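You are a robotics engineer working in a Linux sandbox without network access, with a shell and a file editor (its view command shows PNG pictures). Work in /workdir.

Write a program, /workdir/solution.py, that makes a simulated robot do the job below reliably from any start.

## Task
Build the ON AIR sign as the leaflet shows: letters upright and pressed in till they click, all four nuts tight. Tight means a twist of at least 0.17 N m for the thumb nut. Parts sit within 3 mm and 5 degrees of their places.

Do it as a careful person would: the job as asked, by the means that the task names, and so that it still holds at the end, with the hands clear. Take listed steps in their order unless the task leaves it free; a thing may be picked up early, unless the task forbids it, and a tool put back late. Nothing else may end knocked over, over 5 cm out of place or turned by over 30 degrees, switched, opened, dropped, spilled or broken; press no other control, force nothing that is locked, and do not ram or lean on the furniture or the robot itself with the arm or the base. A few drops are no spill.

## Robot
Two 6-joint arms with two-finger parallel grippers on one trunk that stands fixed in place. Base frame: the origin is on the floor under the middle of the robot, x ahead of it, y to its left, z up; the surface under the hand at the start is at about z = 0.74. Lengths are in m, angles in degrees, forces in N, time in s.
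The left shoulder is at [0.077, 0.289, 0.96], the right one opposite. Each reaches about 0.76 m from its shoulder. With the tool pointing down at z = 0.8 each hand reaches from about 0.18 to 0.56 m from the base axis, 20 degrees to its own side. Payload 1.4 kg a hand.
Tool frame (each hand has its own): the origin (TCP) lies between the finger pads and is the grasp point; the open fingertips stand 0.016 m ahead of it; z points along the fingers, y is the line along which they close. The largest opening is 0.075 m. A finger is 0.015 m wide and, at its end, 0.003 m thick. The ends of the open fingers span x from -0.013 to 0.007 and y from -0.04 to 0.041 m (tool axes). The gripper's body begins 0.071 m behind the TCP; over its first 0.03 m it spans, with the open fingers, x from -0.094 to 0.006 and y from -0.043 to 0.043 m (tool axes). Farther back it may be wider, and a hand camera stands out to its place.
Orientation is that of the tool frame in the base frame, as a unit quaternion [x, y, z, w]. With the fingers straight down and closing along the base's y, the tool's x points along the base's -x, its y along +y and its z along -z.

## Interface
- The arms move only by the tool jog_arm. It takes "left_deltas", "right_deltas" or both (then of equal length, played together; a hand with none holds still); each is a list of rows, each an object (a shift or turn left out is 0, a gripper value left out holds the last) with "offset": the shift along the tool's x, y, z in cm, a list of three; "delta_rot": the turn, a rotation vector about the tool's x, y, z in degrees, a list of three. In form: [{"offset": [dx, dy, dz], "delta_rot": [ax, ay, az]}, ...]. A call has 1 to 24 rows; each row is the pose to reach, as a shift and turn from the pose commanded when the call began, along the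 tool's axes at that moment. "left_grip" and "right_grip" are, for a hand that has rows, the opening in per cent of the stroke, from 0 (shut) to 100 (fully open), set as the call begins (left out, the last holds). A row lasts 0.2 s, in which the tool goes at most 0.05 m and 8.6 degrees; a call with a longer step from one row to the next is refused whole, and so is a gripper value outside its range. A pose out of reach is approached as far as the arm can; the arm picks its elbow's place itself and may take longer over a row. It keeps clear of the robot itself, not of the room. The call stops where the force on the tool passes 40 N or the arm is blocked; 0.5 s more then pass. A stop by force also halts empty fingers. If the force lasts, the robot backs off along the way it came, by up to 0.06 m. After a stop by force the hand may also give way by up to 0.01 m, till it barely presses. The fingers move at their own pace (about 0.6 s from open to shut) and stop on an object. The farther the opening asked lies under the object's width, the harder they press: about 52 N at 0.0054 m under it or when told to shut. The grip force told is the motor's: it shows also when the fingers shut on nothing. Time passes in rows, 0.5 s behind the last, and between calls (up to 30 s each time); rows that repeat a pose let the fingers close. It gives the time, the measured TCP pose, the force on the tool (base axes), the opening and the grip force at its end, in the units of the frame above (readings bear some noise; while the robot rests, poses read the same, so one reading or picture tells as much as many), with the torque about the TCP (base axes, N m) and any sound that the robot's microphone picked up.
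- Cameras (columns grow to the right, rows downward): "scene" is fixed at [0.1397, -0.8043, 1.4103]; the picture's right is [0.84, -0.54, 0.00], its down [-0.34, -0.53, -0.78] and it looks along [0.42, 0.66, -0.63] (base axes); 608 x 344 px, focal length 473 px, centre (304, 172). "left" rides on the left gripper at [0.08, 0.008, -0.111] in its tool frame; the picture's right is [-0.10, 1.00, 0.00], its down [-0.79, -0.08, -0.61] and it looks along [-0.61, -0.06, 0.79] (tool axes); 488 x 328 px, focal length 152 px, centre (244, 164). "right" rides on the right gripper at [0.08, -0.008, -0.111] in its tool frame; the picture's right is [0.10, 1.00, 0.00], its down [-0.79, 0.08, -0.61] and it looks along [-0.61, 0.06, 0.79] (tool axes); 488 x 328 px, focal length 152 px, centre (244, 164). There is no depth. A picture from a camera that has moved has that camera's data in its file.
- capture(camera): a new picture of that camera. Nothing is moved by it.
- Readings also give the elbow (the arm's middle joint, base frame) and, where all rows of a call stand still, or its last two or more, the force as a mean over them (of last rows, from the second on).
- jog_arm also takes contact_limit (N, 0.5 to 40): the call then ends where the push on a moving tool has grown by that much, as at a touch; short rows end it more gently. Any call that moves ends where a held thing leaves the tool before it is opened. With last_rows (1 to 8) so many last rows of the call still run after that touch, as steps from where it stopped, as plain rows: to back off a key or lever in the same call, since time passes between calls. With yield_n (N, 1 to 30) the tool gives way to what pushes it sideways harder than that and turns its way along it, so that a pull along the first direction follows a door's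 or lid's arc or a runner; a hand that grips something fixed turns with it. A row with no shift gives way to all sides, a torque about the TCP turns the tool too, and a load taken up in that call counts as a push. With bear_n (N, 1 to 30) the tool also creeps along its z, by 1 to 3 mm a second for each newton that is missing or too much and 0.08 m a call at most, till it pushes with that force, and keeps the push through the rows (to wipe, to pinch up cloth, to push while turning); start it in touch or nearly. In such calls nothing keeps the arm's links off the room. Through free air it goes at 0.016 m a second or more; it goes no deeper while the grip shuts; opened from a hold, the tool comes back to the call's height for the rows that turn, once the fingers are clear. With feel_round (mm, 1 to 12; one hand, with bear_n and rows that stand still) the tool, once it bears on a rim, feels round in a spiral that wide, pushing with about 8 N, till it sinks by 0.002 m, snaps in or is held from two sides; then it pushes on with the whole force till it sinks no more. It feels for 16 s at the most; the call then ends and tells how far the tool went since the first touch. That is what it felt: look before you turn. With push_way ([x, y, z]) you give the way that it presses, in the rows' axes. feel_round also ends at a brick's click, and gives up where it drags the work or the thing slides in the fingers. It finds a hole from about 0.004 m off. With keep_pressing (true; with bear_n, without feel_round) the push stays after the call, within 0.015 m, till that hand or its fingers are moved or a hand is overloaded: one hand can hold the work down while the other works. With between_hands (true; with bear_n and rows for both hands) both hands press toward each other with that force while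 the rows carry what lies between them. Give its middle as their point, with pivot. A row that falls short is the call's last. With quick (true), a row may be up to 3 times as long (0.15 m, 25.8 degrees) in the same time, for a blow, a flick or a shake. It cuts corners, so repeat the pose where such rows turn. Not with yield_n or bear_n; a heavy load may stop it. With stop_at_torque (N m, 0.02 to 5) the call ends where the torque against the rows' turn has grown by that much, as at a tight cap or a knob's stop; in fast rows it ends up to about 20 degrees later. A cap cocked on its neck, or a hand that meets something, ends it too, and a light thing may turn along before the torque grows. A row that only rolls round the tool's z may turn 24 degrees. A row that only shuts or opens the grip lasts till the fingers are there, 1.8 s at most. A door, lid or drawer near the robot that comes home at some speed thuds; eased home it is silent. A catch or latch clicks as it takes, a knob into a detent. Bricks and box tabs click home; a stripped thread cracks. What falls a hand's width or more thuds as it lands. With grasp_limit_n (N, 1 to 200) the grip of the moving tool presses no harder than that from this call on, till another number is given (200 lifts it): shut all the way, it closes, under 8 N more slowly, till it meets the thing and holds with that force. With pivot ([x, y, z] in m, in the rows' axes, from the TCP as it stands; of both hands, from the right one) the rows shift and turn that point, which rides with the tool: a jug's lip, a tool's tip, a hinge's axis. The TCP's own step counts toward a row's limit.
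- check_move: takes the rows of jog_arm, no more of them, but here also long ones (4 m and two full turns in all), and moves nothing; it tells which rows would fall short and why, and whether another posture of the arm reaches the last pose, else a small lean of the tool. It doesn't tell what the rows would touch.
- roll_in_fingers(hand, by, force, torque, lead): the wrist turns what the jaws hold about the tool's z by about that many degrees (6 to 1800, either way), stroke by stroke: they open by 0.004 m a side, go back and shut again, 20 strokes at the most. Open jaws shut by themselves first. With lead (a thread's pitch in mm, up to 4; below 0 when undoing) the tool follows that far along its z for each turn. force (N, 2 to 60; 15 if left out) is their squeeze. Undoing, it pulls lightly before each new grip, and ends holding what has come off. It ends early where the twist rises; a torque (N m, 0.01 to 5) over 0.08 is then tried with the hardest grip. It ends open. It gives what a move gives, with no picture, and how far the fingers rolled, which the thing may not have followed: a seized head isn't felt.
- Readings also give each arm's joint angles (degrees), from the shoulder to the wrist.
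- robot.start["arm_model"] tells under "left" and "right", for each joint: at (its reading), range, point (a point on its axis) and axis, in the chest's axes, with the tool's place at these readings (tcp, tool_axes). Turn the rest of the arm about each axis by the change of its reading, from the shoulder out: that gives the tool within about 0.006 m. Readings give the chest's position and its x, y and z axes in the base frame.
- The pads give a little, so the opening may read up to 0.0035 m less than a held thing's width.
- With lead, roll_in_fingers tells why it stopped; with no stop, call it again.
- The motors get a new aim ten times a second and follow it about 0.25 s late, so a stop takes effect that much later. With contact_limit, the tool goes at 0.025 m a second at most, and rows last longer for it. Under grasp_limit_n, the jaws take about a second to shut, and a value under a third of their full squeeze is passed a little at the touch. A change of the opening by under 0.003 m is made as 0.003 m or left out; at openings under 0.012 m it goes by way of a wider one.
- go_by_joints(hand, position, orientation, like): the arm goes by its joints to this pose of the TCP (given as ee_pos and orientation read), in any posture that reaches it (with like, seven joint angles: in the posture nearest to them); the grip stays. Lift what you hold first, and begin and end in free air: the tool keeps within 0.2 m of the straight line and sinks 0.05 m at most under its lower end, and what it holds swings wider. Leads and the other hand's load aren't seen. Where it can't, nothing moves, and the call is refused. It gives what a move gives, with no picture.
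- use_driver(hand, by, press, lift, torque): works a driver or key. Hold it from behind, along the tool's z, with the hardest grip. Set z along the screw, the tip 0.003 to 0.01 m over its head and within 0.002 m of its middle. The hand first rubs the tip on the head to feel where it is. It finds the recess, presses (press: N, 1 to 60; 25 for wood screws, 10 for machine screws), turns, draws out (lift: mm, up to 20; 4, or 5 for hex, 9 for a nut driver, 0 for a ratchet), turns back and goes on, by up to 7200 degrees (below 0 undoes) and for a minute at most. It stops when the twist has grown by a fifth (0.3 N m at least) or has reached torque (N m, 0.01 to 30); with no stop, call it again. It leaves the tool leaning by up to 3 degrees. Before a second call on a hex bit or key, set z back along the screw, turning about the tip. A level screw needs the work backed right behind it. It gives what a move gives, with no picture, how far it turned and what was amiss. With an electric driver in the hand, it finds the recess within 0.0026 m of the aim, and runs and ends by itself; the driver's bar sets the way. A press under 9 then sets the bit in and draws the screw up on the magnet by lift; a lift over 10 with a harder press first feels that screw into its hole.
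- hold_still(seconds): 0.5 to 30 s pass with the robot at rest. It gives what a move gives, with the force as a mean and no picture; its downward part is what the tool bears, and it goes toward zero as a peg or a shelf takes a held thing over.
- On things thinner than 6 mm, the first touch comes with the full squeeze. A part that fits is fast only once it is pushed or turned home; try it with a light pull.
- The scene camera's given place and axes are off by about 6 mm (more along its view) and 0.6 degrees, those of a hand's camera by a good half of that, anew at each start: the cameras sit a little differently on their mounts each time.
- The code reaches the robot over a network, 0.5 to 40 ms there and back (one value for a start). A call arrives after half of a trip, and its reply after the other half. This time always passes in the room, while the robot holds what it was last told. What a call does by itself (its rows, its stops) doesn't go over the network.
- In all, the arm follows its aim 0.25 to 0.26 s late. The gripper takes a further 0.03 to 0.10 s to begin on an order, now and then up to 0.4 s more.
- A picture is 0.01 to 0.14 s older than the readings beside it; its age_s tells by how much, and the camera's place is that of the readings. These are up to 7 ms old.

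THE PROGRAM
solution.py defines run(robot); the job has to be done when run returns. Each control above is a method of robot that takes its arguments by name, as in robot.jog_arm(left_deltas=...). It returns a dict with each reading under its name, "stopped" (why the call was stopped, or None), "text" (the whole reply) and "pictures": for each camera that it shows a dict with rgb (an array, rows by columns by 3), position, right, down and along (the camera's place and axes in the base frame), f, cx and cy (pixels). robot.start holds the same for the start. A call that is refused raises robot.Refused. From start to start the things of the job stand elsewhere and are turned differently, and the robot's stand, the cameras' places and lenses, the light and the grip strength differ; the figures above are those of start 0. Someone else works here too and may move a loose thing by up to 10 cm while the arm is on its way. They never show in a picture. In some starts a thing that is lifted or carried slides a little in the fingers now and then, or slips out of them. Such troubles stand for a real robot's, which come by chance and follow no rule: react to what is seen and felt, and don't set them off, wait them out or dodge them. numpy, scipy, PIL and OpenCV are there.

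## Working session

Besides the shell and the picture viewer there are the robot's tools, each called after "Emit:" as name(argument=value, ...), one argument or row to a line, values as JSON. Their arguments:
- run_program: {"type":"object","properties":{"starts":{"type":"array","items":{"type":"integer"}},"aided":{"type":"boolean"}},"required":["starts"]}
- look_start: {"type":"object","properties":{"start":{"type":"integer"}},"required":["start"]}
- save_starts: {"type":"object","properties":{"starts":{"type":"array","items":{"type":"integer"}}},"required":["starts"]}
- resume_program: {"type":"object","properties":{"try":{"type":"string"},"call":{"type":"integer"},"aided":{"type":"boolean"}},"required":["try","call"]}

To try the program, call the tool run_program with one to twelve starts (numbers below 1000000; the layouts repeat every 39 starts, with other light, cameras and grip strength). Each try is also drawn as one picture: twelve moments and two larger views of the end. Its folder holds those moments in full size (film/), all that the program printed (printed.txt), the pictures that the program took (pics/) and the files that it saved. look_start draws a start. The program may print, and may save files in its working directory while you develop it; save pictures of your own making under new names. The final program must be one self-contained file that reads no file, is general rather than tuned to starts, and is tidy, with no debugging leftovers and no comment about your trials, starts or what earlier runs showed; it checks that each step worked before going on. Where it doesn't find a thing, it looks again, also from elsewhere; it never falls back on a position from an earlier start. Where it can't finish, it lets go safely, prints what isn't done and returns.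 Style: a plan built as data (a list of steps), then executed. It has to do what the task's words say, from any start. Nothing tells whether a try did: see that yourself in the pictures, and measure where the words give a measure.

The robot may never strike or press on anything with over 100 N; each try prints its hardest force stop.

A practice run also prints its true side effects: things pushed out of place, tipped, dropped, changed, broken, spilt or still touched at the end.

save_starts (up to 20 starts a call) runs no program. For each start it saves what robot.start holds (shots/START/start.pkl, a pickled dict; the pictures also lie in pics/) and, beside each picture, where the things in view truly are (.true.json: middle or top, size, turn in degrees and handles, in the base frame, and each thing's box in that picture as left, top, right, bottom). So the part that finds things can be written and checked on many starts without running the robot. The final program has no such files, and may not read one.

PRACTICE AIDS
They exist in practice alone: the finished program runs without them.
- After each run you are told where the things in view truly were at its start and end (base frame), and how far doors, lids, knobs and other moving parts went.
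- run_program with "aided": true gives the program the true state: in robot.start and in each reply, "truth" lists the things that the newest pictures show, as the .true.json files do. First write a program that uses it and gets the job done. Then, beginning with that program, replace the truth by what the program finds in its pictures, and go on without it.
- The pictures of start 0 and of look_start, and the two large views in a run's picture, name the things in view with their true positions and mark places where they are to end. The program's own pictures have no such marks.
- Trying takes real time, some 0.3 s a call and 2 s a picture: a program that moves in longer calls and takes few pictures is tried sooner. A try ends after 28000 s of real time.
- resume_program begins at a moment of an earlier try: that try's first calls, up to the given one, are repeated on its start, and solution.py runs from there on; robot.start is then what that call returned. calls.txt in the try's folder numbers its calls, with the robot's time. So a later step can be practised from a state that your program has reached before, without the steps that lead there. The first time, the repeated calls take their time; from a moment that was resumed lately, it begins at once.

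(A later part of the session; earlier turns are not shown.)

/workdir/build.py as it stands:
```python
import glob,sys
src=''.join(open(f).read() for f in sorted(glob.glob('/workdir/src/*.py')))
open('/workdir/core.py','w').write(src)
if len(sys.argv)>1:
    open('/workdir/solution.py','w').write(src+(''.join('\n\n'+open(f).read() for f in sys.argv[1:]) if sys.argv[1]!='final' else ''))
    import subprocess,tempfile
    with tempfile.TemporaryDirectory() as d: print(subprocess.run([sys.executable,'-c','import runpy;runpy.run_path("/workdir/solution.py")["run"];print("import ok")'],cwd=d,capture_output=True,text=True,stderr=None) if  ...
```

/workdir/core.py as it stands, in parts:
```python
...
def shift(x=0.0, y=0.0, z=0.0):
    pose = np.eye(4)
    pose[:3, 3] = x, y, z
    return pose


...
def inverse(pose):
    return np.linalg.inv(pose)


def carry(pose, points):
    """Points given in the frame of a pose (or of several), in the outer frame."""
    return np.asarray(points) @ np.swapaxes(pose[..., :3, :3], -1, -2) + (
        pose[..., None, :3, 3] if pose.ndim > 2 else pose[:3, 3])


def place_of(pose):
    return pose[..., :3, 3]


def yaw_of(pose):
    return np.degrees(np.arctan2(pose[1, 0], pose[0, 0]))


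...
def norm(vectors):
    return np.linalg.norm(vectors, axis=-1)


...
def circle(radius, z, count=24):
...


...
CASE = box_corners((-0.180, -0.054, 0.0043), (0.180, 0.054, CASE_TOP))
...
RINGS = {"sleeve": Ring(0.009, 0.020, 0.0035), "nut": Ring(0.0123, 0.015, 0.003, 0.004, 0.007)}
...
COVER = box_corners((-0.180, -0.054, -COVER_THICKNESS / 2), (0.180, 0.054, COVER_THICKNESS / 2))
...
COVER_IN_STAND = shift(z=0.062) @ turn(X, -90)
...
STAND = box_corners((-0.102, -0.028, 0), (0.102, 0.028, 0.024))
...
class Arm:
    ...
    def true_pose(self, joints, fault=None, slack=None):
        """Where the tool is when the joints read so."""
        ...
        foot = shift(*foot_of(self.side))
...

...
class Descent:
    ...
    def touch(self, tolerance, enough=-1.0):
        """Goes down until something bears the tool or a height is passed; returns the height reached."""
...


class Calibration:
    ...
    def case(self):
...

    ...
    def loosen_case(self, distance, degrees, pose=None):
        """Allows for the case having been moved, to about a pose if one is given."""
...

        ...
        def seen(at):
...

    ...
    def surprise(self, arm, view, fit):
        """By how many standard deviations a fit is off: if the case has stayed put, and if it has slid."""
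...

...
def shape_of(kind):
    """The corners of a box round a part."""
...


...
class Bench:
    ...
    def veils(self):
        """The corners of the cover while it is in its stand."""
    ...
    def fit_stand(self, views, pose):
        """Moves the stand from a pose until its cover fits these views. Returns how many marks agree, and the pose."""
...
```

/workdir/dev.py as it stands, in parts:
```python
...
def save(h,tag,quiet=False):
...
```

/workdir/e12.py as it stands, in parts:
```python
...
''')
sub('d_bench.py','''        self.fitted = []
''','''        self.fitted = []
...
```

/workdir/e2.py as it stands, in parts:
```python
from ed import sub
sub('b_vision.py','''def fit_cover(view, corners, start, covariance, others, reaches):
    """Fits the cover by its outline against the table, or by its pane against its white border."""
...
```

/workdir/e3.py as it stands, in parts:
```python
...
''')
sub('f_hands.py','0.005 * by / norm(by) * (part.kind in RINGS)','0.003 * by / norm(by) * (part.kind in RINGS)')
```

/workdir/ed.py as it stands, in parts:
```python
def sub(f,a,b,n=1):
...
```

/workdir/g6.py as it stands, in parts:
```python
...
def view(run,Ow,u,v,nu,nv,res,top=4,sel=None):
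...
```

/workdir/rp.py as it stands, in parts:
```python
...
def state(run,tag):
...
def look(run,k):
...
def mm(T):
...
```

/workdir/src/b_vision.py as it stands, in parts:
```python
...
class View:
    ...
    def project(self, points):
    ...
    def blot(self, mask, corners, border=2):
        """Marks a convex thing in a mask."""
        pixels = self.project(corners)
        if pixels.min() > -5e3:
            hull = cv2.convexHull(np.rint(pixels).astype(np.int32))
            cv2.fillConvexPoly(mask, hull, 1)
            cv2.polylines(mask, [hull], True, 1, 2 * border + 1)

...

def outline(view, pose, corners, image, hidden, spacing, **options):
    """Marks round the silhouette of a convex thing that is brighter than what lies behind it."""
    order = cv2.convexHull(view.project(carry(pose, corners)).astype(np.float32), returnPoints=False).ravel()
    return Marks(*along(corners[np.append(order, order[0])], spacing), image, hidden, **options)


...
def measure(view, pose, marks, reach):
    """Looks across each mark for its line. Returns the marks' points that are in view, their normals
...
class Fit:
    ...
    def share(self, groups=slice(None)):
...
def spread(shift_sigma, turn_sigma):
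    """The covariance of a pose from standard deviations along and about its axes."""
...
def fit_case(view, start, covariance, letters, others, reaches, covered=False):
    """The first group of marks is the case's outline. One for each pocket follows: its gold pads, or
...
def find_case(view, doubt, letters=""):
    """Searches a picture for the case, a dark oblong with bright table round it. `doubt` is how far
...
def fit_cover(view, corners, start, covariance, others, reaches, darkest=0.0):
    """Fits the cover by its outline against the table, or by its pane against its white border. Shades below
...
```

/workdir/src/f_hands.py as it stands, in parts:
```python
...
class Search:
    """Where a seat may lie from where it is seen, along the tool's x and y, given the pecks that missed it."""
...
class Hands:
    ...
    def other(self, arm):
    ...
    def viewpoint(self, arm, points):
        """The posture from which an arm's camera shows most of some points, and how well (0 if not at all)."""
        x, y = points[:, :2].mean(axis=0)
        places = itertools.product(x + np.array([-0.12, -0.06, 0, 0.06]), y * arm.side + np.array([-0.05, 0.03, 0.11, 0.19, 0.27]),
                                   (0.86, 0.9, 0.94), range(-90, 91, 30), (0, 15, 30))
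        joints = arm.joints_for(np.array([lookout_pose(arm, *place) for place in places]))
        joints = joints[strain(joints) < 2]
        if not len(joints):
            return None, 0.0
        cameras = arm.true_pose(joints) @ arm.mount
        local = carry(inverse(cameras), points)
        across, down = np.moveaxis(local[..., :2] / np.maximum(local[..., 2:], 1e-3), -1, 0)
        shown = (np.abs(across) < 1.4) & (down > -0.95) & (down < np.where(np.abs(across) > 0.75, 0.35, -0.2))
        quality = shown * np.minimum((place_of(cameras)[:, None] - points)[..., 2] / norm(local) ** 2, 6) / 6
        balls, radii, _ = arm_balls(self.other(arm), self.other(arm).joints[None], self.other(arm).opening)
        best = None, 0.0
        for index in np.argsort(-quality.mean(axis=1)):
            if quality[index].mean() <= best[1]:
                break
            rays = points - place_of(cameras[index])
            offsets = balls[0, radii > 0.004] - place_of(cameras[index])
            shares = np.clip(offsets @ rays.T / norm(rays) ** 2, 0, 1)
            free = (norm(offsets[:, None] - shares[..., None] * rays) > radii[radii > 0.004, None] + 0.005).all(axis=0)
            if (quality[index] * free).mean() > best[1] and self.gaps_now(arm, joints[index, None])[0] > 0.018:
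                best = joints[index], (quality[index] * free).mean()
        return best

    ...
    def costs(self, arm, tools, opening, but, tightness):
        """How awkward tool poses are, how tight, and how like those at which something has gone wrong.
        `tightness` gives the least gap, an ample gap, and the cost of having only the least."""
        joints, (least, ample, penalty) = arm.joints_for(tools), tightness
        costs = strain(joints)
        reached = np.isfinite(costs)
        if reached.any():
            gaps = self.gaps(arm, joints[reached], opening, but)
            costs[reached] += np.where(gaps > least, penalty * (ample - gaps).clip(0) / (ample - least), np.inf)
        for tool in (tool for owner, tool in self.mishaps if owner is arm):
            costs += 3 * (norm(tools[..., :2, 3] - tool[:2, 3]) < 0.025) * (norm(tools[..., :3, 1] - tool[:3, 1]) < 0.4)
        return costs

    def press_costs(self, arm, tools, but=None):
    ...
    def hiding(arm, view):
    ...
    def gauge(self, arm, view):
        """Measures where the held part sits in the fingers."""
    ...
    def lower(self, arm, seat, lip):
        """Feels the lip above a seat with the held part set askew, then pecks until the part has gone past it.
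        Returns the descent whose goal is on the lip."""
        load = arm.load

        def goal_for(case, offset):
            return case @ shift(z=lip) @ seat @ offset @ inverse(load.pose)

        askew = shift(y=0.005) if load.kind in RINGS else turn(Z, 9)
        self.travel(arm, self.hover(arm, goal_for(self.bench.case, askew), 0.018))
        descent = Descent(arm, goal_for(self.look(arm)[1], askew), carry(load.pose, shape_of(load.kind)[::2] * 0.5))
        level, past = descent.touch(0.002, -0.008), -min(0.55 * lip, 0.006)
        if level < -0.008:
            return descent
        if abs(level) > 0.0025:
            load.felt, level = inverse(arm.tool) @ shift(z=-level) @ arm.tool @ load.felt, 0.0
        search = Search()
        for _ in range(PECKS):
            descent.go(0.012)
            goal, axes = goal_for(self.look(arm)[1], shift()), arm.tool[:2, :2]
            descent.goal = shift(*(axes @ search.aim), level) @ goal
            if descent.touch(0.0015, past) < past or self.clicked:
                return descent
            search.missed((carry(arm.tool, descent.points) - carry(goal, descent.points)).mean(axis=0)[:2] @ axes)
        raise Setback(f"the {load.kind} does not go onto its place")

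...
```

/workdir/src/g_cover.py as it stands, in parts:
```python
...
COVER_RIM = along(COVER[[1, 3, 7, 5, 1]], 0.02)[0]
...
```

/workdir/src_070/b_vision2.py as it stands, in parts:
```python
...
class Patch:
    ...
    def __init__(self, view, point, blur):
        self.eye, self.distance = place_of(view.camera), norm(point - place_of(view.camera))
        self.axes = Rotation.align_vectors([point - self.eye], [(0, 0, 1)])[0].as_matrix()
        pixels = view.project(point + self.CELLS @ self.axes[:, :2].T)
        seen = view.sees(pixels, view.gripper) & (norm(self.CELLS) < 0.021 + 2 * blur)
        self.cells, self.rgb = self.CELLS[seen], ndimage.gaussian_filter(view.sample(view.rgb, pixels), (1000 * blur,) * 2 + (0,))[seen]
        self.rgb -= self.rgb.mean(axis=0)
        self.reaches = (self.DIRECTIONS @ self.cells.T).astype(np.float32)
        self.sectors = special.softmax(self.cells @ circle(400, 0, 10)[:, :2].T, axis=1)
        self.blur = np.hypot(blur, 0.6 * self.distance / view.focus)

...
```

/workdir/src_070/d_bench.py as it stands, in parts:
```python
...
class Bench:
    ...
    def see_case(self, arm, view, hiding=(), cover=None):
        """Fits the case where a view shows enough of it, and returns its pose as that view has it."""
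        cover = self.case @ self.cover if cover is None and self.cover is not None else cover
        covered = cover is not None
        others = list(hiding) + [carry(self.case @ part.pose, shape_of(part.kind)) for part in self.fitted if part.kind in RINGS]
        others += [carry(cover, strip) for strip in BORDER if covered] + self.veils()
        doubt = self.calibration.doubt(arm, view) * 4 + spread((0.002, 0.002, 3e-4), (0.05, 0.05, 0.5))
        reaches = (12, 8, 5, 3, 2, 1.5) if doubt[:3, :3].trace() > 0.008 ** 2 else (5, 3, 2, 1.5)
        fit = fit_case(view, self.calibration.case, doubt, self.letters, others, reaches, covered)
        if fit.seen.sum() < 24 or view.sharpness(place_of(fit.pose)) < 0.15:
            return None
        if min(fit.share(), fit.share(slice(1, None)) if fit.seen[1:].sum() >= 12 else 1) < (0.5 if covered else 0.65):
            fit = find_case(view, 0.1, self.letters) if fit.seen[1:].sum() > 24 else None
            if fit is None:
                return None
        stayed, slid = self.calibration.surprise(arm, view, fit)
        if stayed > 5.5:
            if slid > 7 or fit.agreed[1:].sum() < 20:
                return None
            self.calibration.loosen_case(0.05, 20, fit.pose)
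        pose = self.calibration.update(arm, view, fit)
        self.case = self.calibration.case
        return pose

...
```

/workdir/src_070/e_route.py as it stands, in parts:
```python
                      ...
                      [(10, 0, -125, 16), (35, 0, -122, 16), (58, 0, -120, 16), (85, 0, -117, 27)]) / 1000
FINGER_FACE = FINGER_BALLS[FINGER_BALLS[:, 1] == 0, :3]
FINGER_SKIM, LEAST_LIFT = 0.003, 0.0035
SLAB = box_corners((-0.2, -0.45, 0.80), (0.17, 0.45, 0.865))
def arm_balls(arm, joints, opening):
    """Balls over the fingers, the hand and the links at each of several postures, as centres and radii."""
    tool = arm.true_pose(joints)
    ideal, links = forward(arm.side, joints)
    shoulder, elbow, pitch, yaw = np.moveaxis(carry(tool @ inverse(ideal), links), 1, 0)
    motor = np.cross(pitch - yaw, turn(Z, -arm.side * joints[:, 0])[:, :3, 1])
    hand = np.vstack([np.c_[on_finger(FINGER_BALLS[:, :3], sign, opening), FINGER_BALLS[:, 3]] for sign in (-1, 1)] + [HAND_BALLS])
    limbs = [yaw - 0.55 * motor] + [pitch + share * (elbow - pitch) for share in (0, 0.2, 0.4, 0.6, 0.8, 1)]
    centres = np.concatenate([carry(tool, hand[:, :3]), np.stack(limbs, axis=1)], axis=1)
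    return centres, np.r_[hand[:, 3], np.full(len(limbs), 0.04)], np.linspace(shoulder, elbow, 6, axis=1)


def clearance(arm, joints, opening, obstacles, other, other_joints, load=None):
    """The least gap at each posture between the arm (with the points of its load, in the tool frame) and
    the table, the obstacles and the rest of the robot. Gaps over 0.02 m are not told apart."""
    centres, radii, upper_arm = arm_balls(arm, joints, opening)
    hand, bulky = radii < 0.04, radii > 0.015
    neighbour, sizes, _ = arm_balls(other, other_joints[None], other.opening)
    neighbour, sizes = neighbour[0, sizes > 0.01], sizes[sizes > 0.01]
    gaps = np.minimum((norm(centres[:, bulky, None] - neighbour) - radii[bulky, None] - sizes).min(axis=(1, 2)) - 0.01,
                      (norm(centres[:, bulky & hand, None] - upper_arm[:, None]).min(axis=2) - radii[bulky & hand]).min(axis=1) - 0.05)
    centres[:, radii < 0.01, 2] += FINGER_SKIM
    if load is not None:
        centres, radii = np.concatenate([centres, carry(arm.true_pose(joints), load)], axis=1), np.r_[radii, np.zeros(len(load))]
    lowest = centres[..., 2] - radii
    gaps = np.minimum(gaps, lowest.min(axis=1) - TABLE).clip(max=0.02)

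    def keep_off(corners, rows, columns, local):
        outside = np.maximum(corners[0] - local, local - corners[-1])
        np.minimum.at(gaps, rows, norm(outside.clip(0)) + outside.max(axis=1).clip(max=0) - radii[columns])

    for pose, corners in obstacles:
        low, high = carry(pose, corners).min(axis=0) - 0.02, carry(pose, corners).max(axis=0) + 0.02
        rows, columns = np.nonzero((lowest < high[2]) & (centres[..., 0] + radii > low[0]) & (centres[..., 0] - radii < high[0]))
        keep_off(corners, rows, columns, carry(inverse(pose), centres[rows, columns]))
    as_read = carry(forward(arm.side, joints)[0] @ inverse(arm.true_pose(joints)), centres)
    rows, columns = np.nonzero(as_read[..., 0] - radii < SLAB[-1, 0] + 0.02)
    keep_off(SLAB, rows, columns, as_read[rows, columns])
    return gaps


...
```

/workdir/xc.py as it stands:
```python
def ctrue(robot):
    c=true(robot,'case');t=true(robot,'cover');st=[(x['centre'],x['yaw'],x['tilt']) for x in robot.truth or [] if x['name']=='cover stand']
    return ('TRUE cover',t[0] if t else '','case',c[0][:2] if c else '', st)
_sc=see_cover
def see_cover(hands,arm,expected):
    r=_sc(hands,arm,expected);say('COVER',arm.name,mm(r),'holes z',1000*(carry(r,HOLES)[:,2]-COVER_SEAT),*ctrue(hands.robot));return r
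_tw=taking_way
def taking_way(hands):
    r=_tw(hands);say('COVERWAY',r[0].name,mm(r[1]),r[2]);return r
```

```bash
cd /workdir && cat > t8.py <<'EOF'
import sys
from rp import *
np.set_printoptions(precision=1,suppress=True,linewidth=200)
for run,ks in (('070_start86',[18,20,22,46,48,50,52,54,56,58,60,64,66,70,80,90,100]),('069_start67',[18,40,46,63,72,76,80,84,90])):
    for k in ks:
        h=state(run,k);b=h.bench;t=[x['centre'] for x in (h.truth or []) if x['name']=='sign case']
        print(run[4:],k,h.cam,np.r_[1000*b.case[:2,3],yaw_of(b.case)],t,h.arms[0].fault[:6],1000*h.arms[0].fault[13:16])
EOF
python3 t8.py 2>&1 | tail -40; grep -B7 "capture 22$" runs/070_start86/log.txt | cut -c1-140
```

```text
start86 18 right [399.3 -73.5 -89.3] [] [-0.6 -0.2  0.1  6.   0.5  0.2] [17.9  2.9 -4. ]
start86 20 left [407.7 -73.1 -89.1] [] [-0.7 -0.2  0.   6.   0.6  0.2] [17.7  2.8 -2.4]
start86 22 left [406.5 -71.9 -89.1] [] [-0.6 -0.2  0.4  5.7  0.6  0.2] [18.   2.9 -1.2]
start86 46 left [406.5 -71.9 -89.1] [] [-0.6 -0.2  0.4  5.7  0.6  0.2] [18.   2.9 -1.2]
start86 48 left [406.5 -71.9 -89.1] [] [-0.6 -0.2  0.4  5.7  0.6  0.2] [18.   2.9 -1.2]
start86 50 left [399.1 -72.9 -89.6] [] [-0.6 -0.2  0.4  5.7  0.6  0.2] [17.9  2.9 -1. ]
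start86 52 left [398.3 -71.4 -89.4] [] [-0.5 -0.4  0.5  5.7  0.7  0.3] [18.2  3.1 -2. ]
start86 54 right [399.3 -71.2 -89.4] [] [-0.5 -0.   0.2  5.7  0.6  0.2] [18.2  3.2 -1.1]
start86 56 right [399.2 -71.2 -89.4] [] [-0.5 -0.   0.2  5.7  0.6  0.2] [18.2  3.1 -1.3]
start86 58 right [399.1 -71.8 -89.5] [] [-0.5 -0.1  0.2  5.8  0.6  0.2] [18.5  2.8 -1.7]
start86 60 right [399.5 -73.3 -89.6] [] [-0.4 -0.2  0.1  5.9  0.6  0.2] [19.6  2.1 -2.5]
start86 64 right [399.7 -72.9 -89.4] [] [-0.5 -0.2  0.1  5.9  0.6  0.2] [19.1  1.7 -2.6]
start86 66 left [399.5 -73.2 -89.5] [] [-0.5 -0.2  0.1  5.9  0.6  0.2] [19.2  1.7 -2.6]
start86 70 left [401.6 -71.9 -89.2] [] [-0.5 -0.   0.4  5.5  0.6  0.2] [19.3  1.8 -0.2]
start86 80 left [406.5 -76.6 -89.6] [] [-0.4  0.   0.4  5.5  0.7  0.2] [19.2  1.7 -0.1]
start86 90 right [399.9 -74.8 -89.6] [] [-0.4  0.1 -0.2  6.   0.7  0.2] [18.8  2.2 -1.3]
start86 100 right [399.6 -74.1 -89.5] [] [-0.3 -0.2  0.   6.   0.7  0.3] [19.   2.3 -2.4]
start67 18 right [ 400.6 -139.9  -91. ] [[0.397, -0.146, 0.768]] [ 1.3 -1.2  2.5  1.1  1.9  0.3] [18.5 13.1  4.9]
start67 40 right [ 400.  -142.6  -92.4] [[0.397, -0.146, 0.768]] [ 1.6 -1.6  4.4 -0.4  1.9 -1. ] [22.6  7.9  8.7]
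start67 46 left [ 400.5 -143.1  -92.3] [[0.397, -0.146, 0.768]] [ 1.5 -1.6  4.4 -0.4  1.9 -1. ] [22.4  8.2  8.7]
start67 63 left [ 400.5 -143.1  -92.3] [[0.397, -0.146, 0.768]] [ 1.5 -1.6  4.4 -0.4  1.9 -1. ] [22.4  8.2  8.7]
start67 72 right [ 400.4 -139.9  -92.2] [[0.397, -0.146, 0.768]] [ 1.3 -2.3  2.2  2.5  1.7 -1.3] [22.   6.1 -6.2]
start67 76 right [ 400.5 -140.3  -92.3] [[0.397, -0.146, 0.768]] [ 1.3 -2.3  2.1  2.6  1.7 -1.3] [22.6  6.  -6.6]
start67 80 right [ 400.3 -140.3  -92.3] [[0.397, -0.146, 0.768]] [ 1.3 -2.3  2.1  2.6  1.7 -1.3] [22.5  6.3 -7. ]
start67 84 left [ 400.6 -139.6  -92.2] [[0.397, -0.146, 0.768]] [ 1.3 -2.3  2.2  2.5  1.7 -1.3] [22.2  6.4 -6.2]
start67 90 right [ 400.7 -140.3  -92.4] [[0.397, -0.146, 0.768]] [ 1.3 -2.1  2.2  2.4  1.5 -1.4] [22.3  6.4 -6. ]
ALIGHT (True, array([0.6 , 0.96])) (7.8s)
  #58 114.0 jog_ l n=1 {'grasp_limit_n': 35, 'left_grip': 0.0} [566.6 284.2 764.4] F [-0.58, -0.01, 1.11] w 0.0512 T -0.05 
  #59 capture 21
LOOK held O [ 2.19 -0.41 23.95] in case [-369.58  155.16    0.13] lean 0.3 (1.0s)
TAKE ('left', 'O', 0, array([558.19, 298.4 , 740.31]), 'lean 0') (10.0s)
PICK ('left', 'O', 0, 0.052, array([-2.19, -0.41,  0.55,  0.42,  0.46, -0.4 ])) (42.3s)
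  #60 119.6 jog_ l n=22  [406.    9.7 806.9] F [0.1, -0.7, 0.9] w 0.0512 T -0.01 
  #61 capture 22
```

```bash
cd /workdir && cat > t9.py <<'EOF'
import sys
from rp import *
np.set_printoptions(precision=1,suppress=True,linewidth=200)
ims=[]
for a in sys.argv[1:]:
    run,k=a.split(':');h,arm,view=look(run,int(k));self=h.bench
    h.gauge(arm,view);hiding=h.hiding(arm,view)
    others = list(hiding) + [carry(self.case @ part.pose, shape_of(part.kind)) for part in self.fitted if part.kind in RINGS]+self.veils()
    doubt = self.calibration.doubt(arm, view) * 4 + spread((0.002, 0.002, 3e-4), (0.05, 0.05, 0.5))
    fit = fit_case(view, self.calibration.case, doubt, self.letters, others, (5,3,2,1.5))
    im=cv2.resize(view.raw,None,fx=2,fy=2,interpolation=cv2.INTER_CUBIC)
    m=outline(view,fit.pose,CASE,-view.grey,view.hiding(others),0.008,contrast=0.2)
    p,n,t,f=measure(view,fit.pose,m,5);px=view.project(carry(fit.pose,p));e=t-(px*n).sum(1)
    for q in px*2+.5: cv2.circle(im,tuple(np.int32(q)),2,(255,0,0),-1)
    print(a,np.where(f,e,np.nan).round(1).tolist())
    ims.append(im[:420,150:826])
Image.fromarray(np.vstack([np.hstack(ims[i:i+2]) for i in range(0,len(ims),2)])).save('v/a.png')
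EOF
python3 t9.py 070_start78:29 070_start87:62
```

```text
070_start78:29 [-4.3, -1.0, 0.2, nan, 0.4, 0.1, 0.3, 0.2, 0.1, 0.4, 0.1, nan, nan, nan, nan, nan, nan, nan, nan, nan, nan, nan, 2.5, nan, nan, nan, nan, nan, nan, nan, nan, nan, nan, nan, nan, nan, nan, -4.7]
070_start87:62 [nan, nan, nan, nan, -5.0, -4.6, -4.2, -3.7, -3.4, -3.2, -2.9, -2.5, -2.4, -1.9, -1.8, -1.4, -1.3, -0.5, 0.3, 0.2, 0.1, 0.0, 0.1, 0.3, 0.1, 0.3, 0.0, -0.1, -0.1, -0.2, 0.0, -0.3, -0.2, -0.5, -0.5, -0.9, -0.9, -0.9, -1.2, -1.4, -1.5, -1.6]
```

View /workdir/v/a.png

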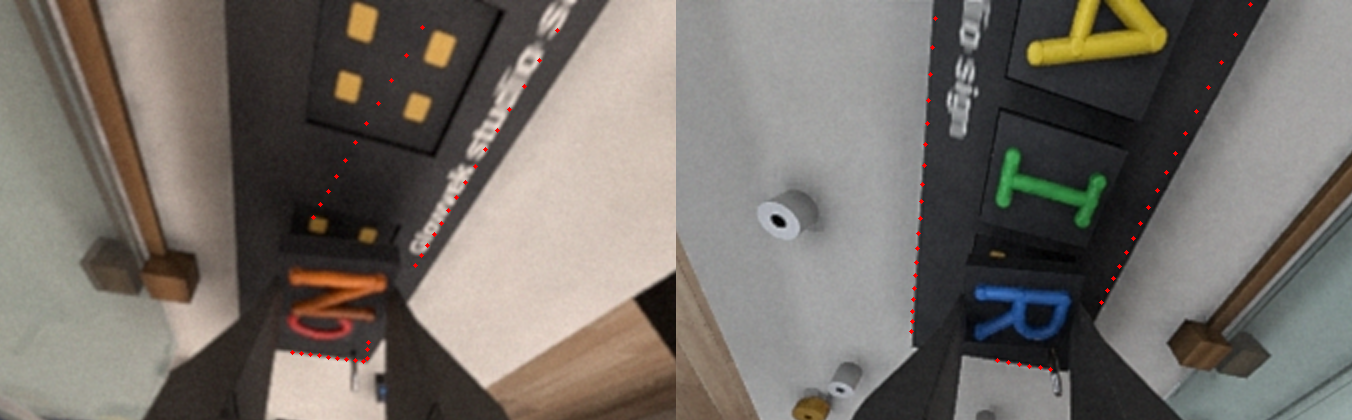

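```bash
cd /workdir && cat > e4.py <<'EOF'
from ed import sub
sub('b_vision.py','''    order = cv2.convexHull(view.project(carry(pose, corners)).astype(np.float32), returnPoints=False).ravel()
''','''    eye = carry(inverse(pose), place_of(view.camera))
    ahead = (corners - eye) @ facing_along(eye.clip(corners.min(axis=0), corners.max(axis=0)) - eye)
    order = cv2.convexHull((ahead[:, :2] / ahead[:, 2:]).astype(np.float32), returnPoints=False).ravel()
''')
sub('b_vision2.py','Rotation.align_vectors([point - self.eye], [(0, 0, 1)])[0].as_matrix()','facing_along(point - self.eye)')
sub('b_vision.py','''        if pixels.min() > -5e3:
            hull = cv2.convexHull(np.rint(pixels).astype(np.int32))
''','''        if pixels.min() < -5e3:
            pixels = self.project(np.linspace(corners[:, None], corners, 24).reshape(-1, 3))
            pixels = pixels[pixels.min(axis=1) > -5e3]
        if len(pixels):
            hull = cv2.convexHull(np.rint(pixels).astype(np.int32))
''')
sub('b_vision.py','''def outline(view''','''def facing_along(sight):
    """Axes of which the third points along a line of sight."""
    return Rotation.align_vectors([sight], [(0, 0, 1)])[0].as_matrix()


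def outline(view''')
sub('d_bench.py','''            fit = find_case(view, 0.1, self.letters) if fit.seen[1:].sum() > 24 else None
            if fit is None:
                return None
        stayed, slid = self.calibration.surprise(arm, view, fit)
        if stayed > 5.5:
            if slid > 7 or fit.agreed[1:].sum() < 20:
                return None
            self.calibration.loosen_case(0.05, 20, fit.pose)
''','''            doubt = doubt + spread((0.006, 0.006, 0), (0, 0, 2))
            fit = max((fit_case(view, self.calibration.case @ shift(*by), doubt, self.letters, others, (12, 8, 5, 3, 2, 1.5), covered)
                       for by in np.vstack([np.zeros(3), circle(0.004, 0, 4), circle(0.012, 0, 4)])), key=lambda fit: fit.agreed.sum())
            if fit.share() < 0.8:
                fit = find_case(view, 0.1, self.letters) if fit.seen[1:].sum() > 24 else None
            if fit is None:
                return None
        stayed, slid = self.calibration.surprise(arm, view, fit)
        if stayed > 5.5:
            slight = norm(carry(fit.pose, CASE) - carry(self.calibration.case, CASE)).max() < 0.015 and fit.share() > 0.85
            if slid > 7 or (fit.agreed[1:].sum() < 20 and not slight):
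                return None
            self.calibration.loosen_case(*(0.006, 1.5) if slight else (0.05, 20, fit.pose))
''')
sub('e_route.py','''FINGER_FACE = ''','''HULL_BALLS = np.array([(-15, 0, -20, 45), (-44, 0, -86, 65), (-44, 0, -150, 42), (20, 0, -122, 30), (85, 0, -117, 42)]) / 1000
FINGER_FACE = ''')
sub('e_route.py','''    hand, bulky = radii < 0.04, radii > 0.015
    neighbour, sizes, _ = arm_balls(other, other_joints[None], other.opening)
    neighbour, sizes = neighbour[0, sizes > 0.01], sizes[sizes > 0.01]
    gaps = np.minimum((norm(centres[:, bulky, None] - neighbour) - radii[bulky, None] - sizes).min(axis=(1, 2)) - 0.01,
                      (norm(centres[:, bulky & hand, None] - upper_arm[:, None]).min(axis=2) - radii[bulky & hand]).min(axis=1) - 0.05)
''','''    limbs, bulky = radii == LIMB_RADIUS, (radii > 0.015) & (radii < LIMB_RADIUS)
    hull, neighbour = (np.concatenate([carry(each.true_pose(postures), HULL_BALLS[:, :3]), balls[:, limbs]], axis=1) for each, postures, balls in
                       ((arm, joints, centres), (other, other_joints[None], arm_balls(other, other_joints[None], 0)[0])))
    sizes = np.r_[HULL_BALLS[:, 3], radii[limbs]]
    gaps = np.minimum((norm(hull[:, :, None] - neighbour) - sizes[:, None] - sizes).min(axis=(1, 2)) - 0.01,
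                      (norm(centres[:, bulky, None] - upper_arm[:, None]).min(axis=2) - radii[bulky]).min(axis=1) - 0.05)
''')
sub('e_route.py','np.full(len(limbs), 0.04)','np.full(len(limbs), LIMB_RADIUS)')
sub('e_route.py','FINGER_SKIM, LEAST_LIFT','LIMB_RADIUS = 0.04\nFINGER_SKIM, LEAST_LIFT')
sub('f_hands.py','''        for tool in (tool for owner, tool in self.mishaps if owner is arm):
            costs += 3 * (norm(tools[..., :2, 3] - tool[:2, 3]) < 0.025) * (norm(tools[..., :3, 1] - tool[:3, 1]) < 0.4)
        return costs
''','''        return costs + 3 * self.mishaps_at(arm, tools, 0.025)

    def mishaps_at(self, arm, tools, reach):
        """How often something has gone wrong with an arm at about each of some tool poses."""
        return sum(1 * (norm(tools[..., :2, 3] - tool[:2, 3]) < reach) * (norm(tools[..., :3, 1] - tool[:3, 1]) < 0.4)
                   for owner, tool in self.mishaps if owner is arm)
''')
sub('f_hands.py','''norm(local) ** 2, 6) / 6
''','''norm(local) ** 2, 6) / 6
        quality /= 1 + self.mishaps_at(arm, arm.true_pose(joints)[:, None], 0.07)
''')
sub('f_hands.py','''        askew = shift(y=0.005)''','''        def levelled(height):
            """The lip's height as felt, unless that is so far off that the part must sit otherwise in the fingers."""
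            if abs(height) < 0.0025:
                return height
            load.felt = inverse(arm.tool) @ shift(z=-height) @ arm.tool @ load.felt
            return 0.0

        askew = shift(y=0.005)''')
sub('f_hands.py','''        if abs(level) > 0.0025:
            load.felt, level = inverse(arm.tool) @ shift(z=-level) @ arm.tool @ load.felt, 0.0
        search = Search()
''','''        search, level = Search(), levelled(level)
''')
sub('f_hands.py','''            if descent.touch(0.0015, past) < past or self.clicked:
                return descent
''','''            height = descent.touch(0.0015, past)
            if height < past or self.clicked:
                return descent
            if height > 0.0025 and load.kind in RINGS:
                level = levelled(level + height)
''')
EOF
python3 e4.py; python3 build.py; cat > t7.py <<'EOF'
import sys,os,re,time
from rp import *
np.set_printoptions(precision=1,suppress=True,linewidth=200)
bad=pickle.load(open('/tmp/bad.pkl','rb'))
last=None;out=[]
for run,k in bad:
    if last and last[0]==run and 0<k-last[1]<8: continue
    last=(run,k)
    h,arm,view=look(run,k);b=h.bench;c0=b.case
    h.gauge(arm,view);t=time.time();r=b.see_case(arm,view,h.hiding(arm,view))
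    out.append(f'{run[9:]}/{k} {None if r is None else mm(inverse(c0)@r)[[0,1,2,5]]}')
print('; '.join(out))
EOF
python3 t7.py 2>&1 | tail
```

```text
40/21 [-0.5 -1.   0.  -0. ]; 40/54 [0.2 0.3 0.1 0.1]; 40/87 None; 64/79 None; 64/107 None; 67/47 [-4.5 -0.6 -0.4  0.2]; 67/55 [-5.7 -2.6  1.1 -0.1]; 67/63 [-7.2 -2.1  0.7  0. ]; 67/94 [ 0.7  0.1  0.3 -0.1]; 69/74 [-0.4  0.4 -0.1  0.1]; 69/111 None; 70/42 [-0.3  3.2  0.2  0.1]; 75/84 [ 0.2  0.3 -0.9 -0. ]; 76/187 [ 0.9  0.1  0.1 -0.1]; 78/29 [ 0.6  0.3 -0.1  0. ]; 78/81 None; 78/93 [ 0.6 -1.1 -0.8  0.2]; 79/21 [-0.4 -0.9  0.3 -0. ]; 80/40 [-0.3  1.2 -0.2  0.2]; 80/120 [-0.9 -2.5 -0.1  0.9]; 80/128 [-0.  -2.4  0.1  0.9]; 80/136 [-1.  -2.8 -0.2  1.1]; 80/144 [-0.4 -2.1 -0.4  0.9]; 81/84 None; 83/57 [-1.3  1.9 -0.1  0.2]; 84/146 None; 86/22 None; 86/30 [-2.4 -5.6  0.2  0.1]; 86/38 [-1.1 -6.6  0.4 -0.1]; 86/46 [-1.5 -6.6  0.3 -0.1]; 86/96 [-2.6  1.  -0.7  0.2]; 87/39 [ 2.3  0.3 -0.1 -0.2]; 87/62 [ 0.8  0.3 -0.1 -0.3]; 89/57 [-0.4  0.6 -0.1 -0. ]
```

```bash
cd /workdir && cat > t10.py <<'EOF'
import sys,re
from rp import *
np.set_printoptions(precision=1,suppress=True,linewidth=200)
for run,msg in (('070_start86','the cover is not where'),('070_start84','the cover has been moved')):
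    k=None
    for l in open(f'runs/{run}/log.txt'):
        m=re.search(r'capture (\d+)',l)
        if m: k=int(m[1])
        if l.startswith('SETBACK '+msg): break
    h,arm,v=look(run,k);b=h.bench
    a,p=b.fit_stand([v],b.stand);print(run,k,mm(b.stand),a,mm(p))
    fit=fit_cover(v,COVER,b.stand@COVER_IN_STAND,spread((0.012, 3e-4, 0.006), (0.2, 2, 0.1)),[carry(b.case,CASE),carry(b.stand,STAND)],(5,3,2,1.5));print(fit.seen,fit.agreed)
    print('after',mm(state(run,k+14).bench.stand))
    im=cv2.resize(v.raw,None,fx=1.4,fy=1.4,interpolation=cv2.INTER_CUBIC)
    for q in v.project(carry(b.stand@COVER_IN_STAND,COVER_RIM))*1.4: cv2.circle(im,tuple(np.int32(q)),2,(255,0,0),-1)
    globals().setdefault('ims',[]).append(im)
Image.fromarray(np.hstack(ims)).save('v/a.png')
EOF
python3 t10.py 2>&1 | tail; grep -h "^COVERWAY\|^MAKE_ROOM" runs/070_start8[0-9]/log.txt | tr -s ' ' | cut -c1-100
```

```text
070_start86 117 [513.2  19.1 740.    0.    0.   94.9] 0 [513.2  19.1 740.    0.    0.   94.9]
[91] [20]
after [506.   18.6 740.    0.    0.   95.1]
070_start84 105 [652.   51.2 740.    0.    0.   93.3] 45 [651.8  64.1 740.    0.    0.   92.7]
[86] [45]
after [652.5  73.1 740.    0.    0.   92.6]
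COVERWAY right [ 20. -45.72 0. -87.75 23.51 -23.51] 8
COVERWAY right [-20. -46. 0. -90. -0. -0.] 0
COVERWAY left [-20. -47.03 0. 20.53 116.4 116.4 ] 8
COVERWAY left [ 0. -47.03 0. 20.53 116.4 116.4 ] 0
COVERWAY right [ 0. -46. 0. -90. -0. -0.] 0
COVERWAY left [-20. -45.72 0. -87.75 23.51 -23.51] 20
COVERWAY left [ 0. -46.72 0. 29.58 110.4 110.4 ] 25
COVERWAY right [ 20. -46.72 0. -87.75 -23.51 23.51] 12
COVERWAY left [ 0. -47.03 0. 20.53 116.4 116.4 ] 0
COVERWAY left [-40. -46.78 0. 10.68 122.05 122.05] 0
COVERWAY right [ 0. -46.78 0. -89.75 -7.85 7.85] 12
MAKE_ROOM True slid [ 3.61 -69.91 -0. ] moved [-0. -0. 0.] stand [583.69 -47.95 740. 0. 0. 93.43] TR
COVERWAY right [ -20. -46.34 0. 20.53 -116.4 -116.4 ] 8
COVERWAY left [-40. -46.72 0. 29.58 110.4 110.4 ] 8
```

View /workdir/v/a.png

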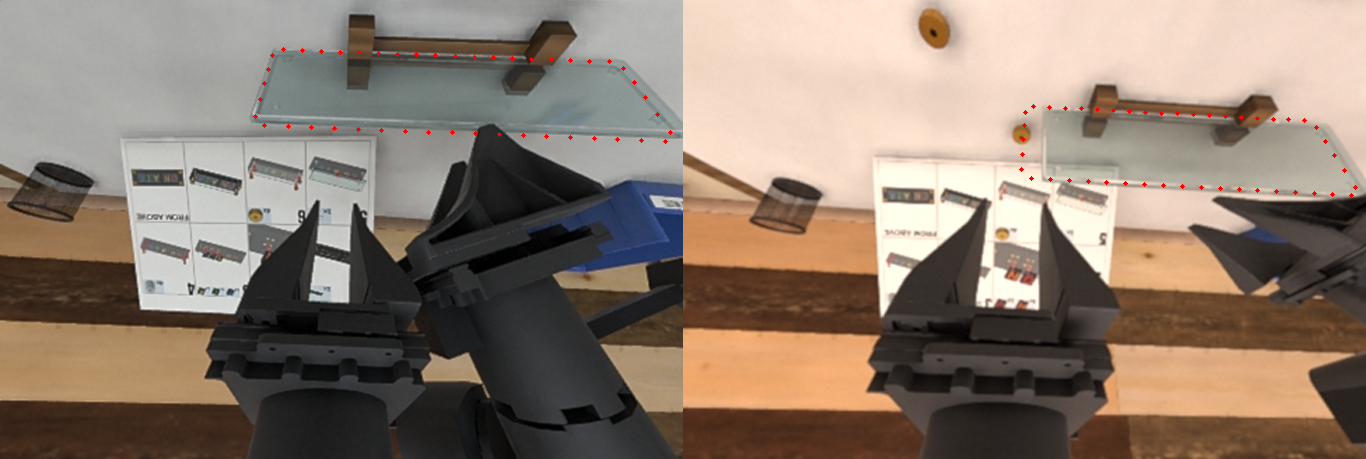

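```bash
cd /workdir && ls && wc -l src/*.py && python3 build.py dev.py xc.py xr.py && wc -l solution.py && diff -r src src_070 | head -300
```

```text
D.pkl
FE.pkl
R.pkl
S.pkl
W8.pkl
W8b.pkl
__pycache__
a1.py
build.py
c0.py
c1.py
c2.py
c3.py
c4.py
c5.py
c6.py
c7.py
c8.py
c9.py
cal_054_start21.pkl
cal_059_start11.pkl
cal_059_start14.pkl
cal_059_start15.pkl
cal_059_start2.pkl
cal_059_start5.pkl
cal_059_start7.pkl
cal_059_start8.pkl
cal_059_start9.pkl
cl.sh
core.py
dbg.py
dev.py
ds.py
e1.py
e10.py
e11.py
e12.py
e2.py
e3.py
e4.py
e5.py
e6.py
e7.py
e8.py
e9.py
ed.py
f1.py
g0.py
g1.py
g2.py
g3.py
g4.py
g5.py
g6.py
hl.sh
k0.py
kin.py
lay.py
lg.sh
mkshots.py
mont.py
n1.py
n2.py
pic.py
pics
pk.py
pk2.py
q1.py
q2.py
q3.py
q4.py
r1.py
r2.py
r3.py
r4.py
r5.py
rp.py
runs
s0.py
shots
sim.py
sl.sh
solution.py
src
src_052
src_054
src_059
src_062
src_065
src_068
src_069
src_070
st.sh
start0
t1.py
t10.py
t2.py
t3.py
t4.py
t5.py
t6.py
t7.py
t8.py
t9.py
tab.py
tv.py
v
w1.py
w10.py
w11.py
w12.py
w13.py
w2.py
w3.py
w4.py
w5.py
w6.py
w7.py
w8.log
w8.py
w8b.py
w9.py
w9b.py
x1.py
x2.py
x3.py
x4.py
x5.py
x6.py
x7.py
x8.py
x9.py
xc.py
xl.py
xr.py
xs.py
y1.py
z1.py
z10.py
z11.py
z12.py
z13.py
z14.py
z15.py
z16.py
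z17.py
z18.py
z19.py
z2.py
z20.py
z21.py
z22.py
z23.py
z24.py
z25.py
z26.py
z27.py
z28.py
z29.py
z3.py
z30.py
z31.py
z32.py
z33.py
z34.py
z35.py
z36.py
z37.py
z38.py
z39.py
z4.py
z40.py
z41.py
z42.py
z43.py
z44.py
z45.py
z46.py
z47.py
z48.py
z49.py
z5.py
z50.py
z51.py
z52.py
z53.py
z54.py
z6.py
z7.py
z8.py
z9.py
   285 src/a_geometry.py
   537 src/b_vision.py
   142 src/b_vision2.py
   318 src/c_arm.py
   245 src/d_bench.py
   162 src/e_route.py
   621 src/f_hands.py
   277 src/g_cover.py
    55 src/h_steps.py
    81 src/i_nuts.py
    43 src/z_plan.py
  2766 total
import ok
2895 solution.py
diff -r src/b_vision.py src_070/b_vision.py
61,64c61
<         if pixels.min() < -5e3:
<             pixels = self.project(np.linspace(corners[:, None], corners, 24).reshape(-1, 3))
<             pixels = pixels[pixels.min(axis=1) > -5e3]
<         if len(pixels):
---
>         if pixels.min() > -5e3:
108,112d104
< def facing_along(sight):
<     """Axes of which the third points along a line of sight."""
<     return Rotation.align_vectors([sight], [(0, 0, 1)])[0].as_matrix()
< 
< 
115,117c107
<     eye = carry(inverse(pose), place_of(view.camera))
<     ahead = (corners - eye) @ facing_along(eye.clip(corners.min(axis=0), corners.max(axis=0)) - eye)
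<     order = cv2.convexHull((ahead[:, :2] / ahead[:, 2:]).astype(np.float32), returnPoints=False).ravel()
---
>     order = cv2.convexHull(view.project(carry(pose, corners)).astype(np.float32), returnPoints=False).ravel()
492,495c482,484
< def fit_cover(view, corners, start, covariance, others, reaches, darkest=0.0):
<     """Fits the cover by its outline against the table, or by its pane against its white border. Shades below
<     `darkest` count as one, so that the edges of things behind the pane do not show."""
<     shade, hidden = -view.rgb[..., 0].clip(darkest), view.hiding(others)
---
> def fit_cover(view, corners, start, covariance, others, reaches):
>     """Fits the cover by its outline against the table, or by its pane against its white border."""
>     shade, hidden = -view.rgb[..., 0], view.hiding(others)
diff -r src/b_vision2.py src_070/b_vision2.py
14c14
<         self.axes = facing_along(point - self.eye)
---
>         self.axes = Rotation.align_vectors([point - self.eye], [(0, 0, 1)])[0].as_matrix()
diff -r src/d_bench.py src_070/d_bench.py
117,121c117
<             doubt = doubt + spread((0.006, 0.006, 0), (0, 0, 2))
<             fit = max((fit_case(view, self.calibration.case @ shift(*by), doubt, self.letters, others, (12, 8, 5, 3, 2, 1.5), covered)
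<                        for by in np.vstack([np.zeros(3), circle(0.004, 0, 4), circle(0.012, 0, 4)])), key=lambda fit: fit.agreed.sum())
<             if fit.share() < 0.8:
<                 fit = find_case(view, 0.1, self.letters) if fit.seen[1:].sum() > 24 else None
---
>             fit = find_case(view, 0.1, self.letters) if fit.seen[1:].sum() > 24 else None
126,127c122
<             slight = norm(carry(fit.pose, CASE) - carry(self.calibration.case, CASE)).max() < 0.015 and fit.share() > 0.85
<             if slid > 7 or (fit.agreed[1:].sum() < 20 and not slight):
---
>             if slid > 7 or fit.agreed[1:].sum() < 20:
129c124
<             self.calibration.loosen_case(*(0.006, 1.5) if slight else (0.05, 20, fit.pose))
---
>             self.calibration.loosen_case(0.05, 20, fit.pose)
diff -r src/e_route.py src_070/e_route.py
21d20
< HULL_BALLS = np.array([(-15, 0, -20, 45), (-44, 0, -86, 65), (-44, 0, -150, 42), (20, 0, -122, 30), (85, 0, -117, 42)]) / 1000
23d21
< LIMB_RADIUS = 0.04
37c35
<     return centres, np.r_[hand[:, 3], np.full(len(limbs), LIMB_RADIUS)], np.linspace(shoulder, elbow, 6, axis=1)
---
>     return centres, np.r_[hand[:, 3], np.full(len(limbs), 0.04)], np.linspace(shoulder, elbow, 6, axis=1)
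44,49c42,46
<     limbs, bulky = radii == LIMB_RADIUS, (radii > 0.015) & (radii < LIMB_RADIUS)
<     hull, neighbour = (np.concatenate([carry(each.true_pose(postures), HULL_BALLS[:, :3]), balls[:, limbs]], axis=1) for each, postures, balls in
<                        ((arm, joints, centres), (other, other_joints[None], arm_balls(other, other_joints[None], 0)[0])))
<     sizes = np.r_[HULL_BALLS[:, 3], radii[limbs]]
<     gaps = np.minimum((norm(hull[:, :, None] - neighbour) - sizes[:, None] - sizes).min(axis=(1, 2)) - 0.01,
<                       (norm(centres[:, bulky, None] - upper_arm[:, None]).min(axis=2) - radii[bulky]).min(axis=1) - 0.05)
---
>     hand, bulky = radii < 0.04, radii > 0.015
>     neighbour, sizes, _ = arm_balls(other, other_joints[None], other.opening)
>     neighbour, sizes = neighbour[0, sizes > 0.01], sizes[sizes > 0.01]
>     gaps = np.minimum((norm(centres[:, bulky, None] - neighbour) - radii[bulky, None] - sizes).min(axis=(1, 2)) - 0.01,
>                       (norm(centres[:, bulky & hand, None] - upper_arm[:, None]).min(axis=2) - radii[bulky & hand]).min(axis=1) - 0.05)
diff -r src/f_hands.py src_070/f_hands.py
307d306
<         quality /= 1 + self.mishaps_at(arm, arm.true_pose(joints)[:, None], 0.07)
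338,343c337,339
<         return costs + 3 * self.mishaps_at(arm, tools, 0.025)
< 
<     def mishaps_at(self, arm, tools, reach):
<         """How often something has gone wrong with an arm at about each of some tool poses."""
<         return sum(1 * (norm(tools[..., :2, 3] - tool[:2, 3]) < reach) * (norm(tools[..., :3, 1] - tool[:3, 1]) < 0.4)
<                    for owner, tool in self.mishaps if owner is arm)
---
>         for tool in (tool for owner, tool in self.mishaps if owner is arm):
>             costs += 3 * (norm(tools[..., :2, 3] - tool[:2, 3]) < 0.025) * (norm(tools[..., :3, 1] - tool[:3, 1]) < 0.4)
>         return costs
472,478d467
<         def levelled(height):
<             """The lip's height as felt, unless that is so far off that the part must sit otherwise in the fingers."""
<             if abs(height) < 0.0025:
<                 return height
<             load.felt = inverse(arm.tool) @ shift(z=-height) @ arm.tool @ load.felt
<             return 0.0
< 
485c474,476
<         search, level = Search(), levelled(level)
---
>         if abs(level) > 0.0025:
>             load.felt, level = inverse(arm.tool) @ shift(z=-level) @ arm.tool @ load.felt, 0.0
>         search = Search()
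490,491c481
<             height = descent.touch(0.0015, past)
<             if height < past or self.clicked:
---
>             if descent.touch(0.0015, past) < past or self.clicked:
493,494d482
<             if height > 0.0025 and load.kind in RINGS:
<                 level = levelled(level + height)
560c548
<         point = shift(z=shape_of(part.kind)[-1, 2]) @ shift(*(-0.003 * by / norm(by) * (part.kind in RINGS))) @ press
---
>         point = shift(z=shape_of(part.kind)[-1, 2]) @ shift(*(-0.005 * by / norm(by) * (part.kind in RINGS))) @ press
diff -r src/g_cover.py src_070/g_cover.py
10d9
< PANE_SHADE = 0.72
105c104
<         fits.append(fit_cover(view, PANE, start, spread(0.008, (5, 2, 3)), hand, (8, 5, 3, 2, 1.5), PANE_SHADE))
---
>         fits.append(fit_cover(view, PANE, start, spread(0.008, (5, 2, 3)), hand, (8, 5, 3, 2, 1.5)))
259c258
<         if errors[:, 2].min() > -0.004 and norm(errors[:, :2]).max() < 0.012:
---
>         if np.abs(errors).max() < 0.004:
diff -r src/i_nuts.py src_070/i_nuts.py
36c36
<         if not arm.follow(ahead, trust=0.0, rest=1 + by_feel):
---
>         if not arm.follow(ahead, rest=1 + by_feel):
63d62
<         arm.lead = arm.lead.clip(-LAG, LAG)
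```

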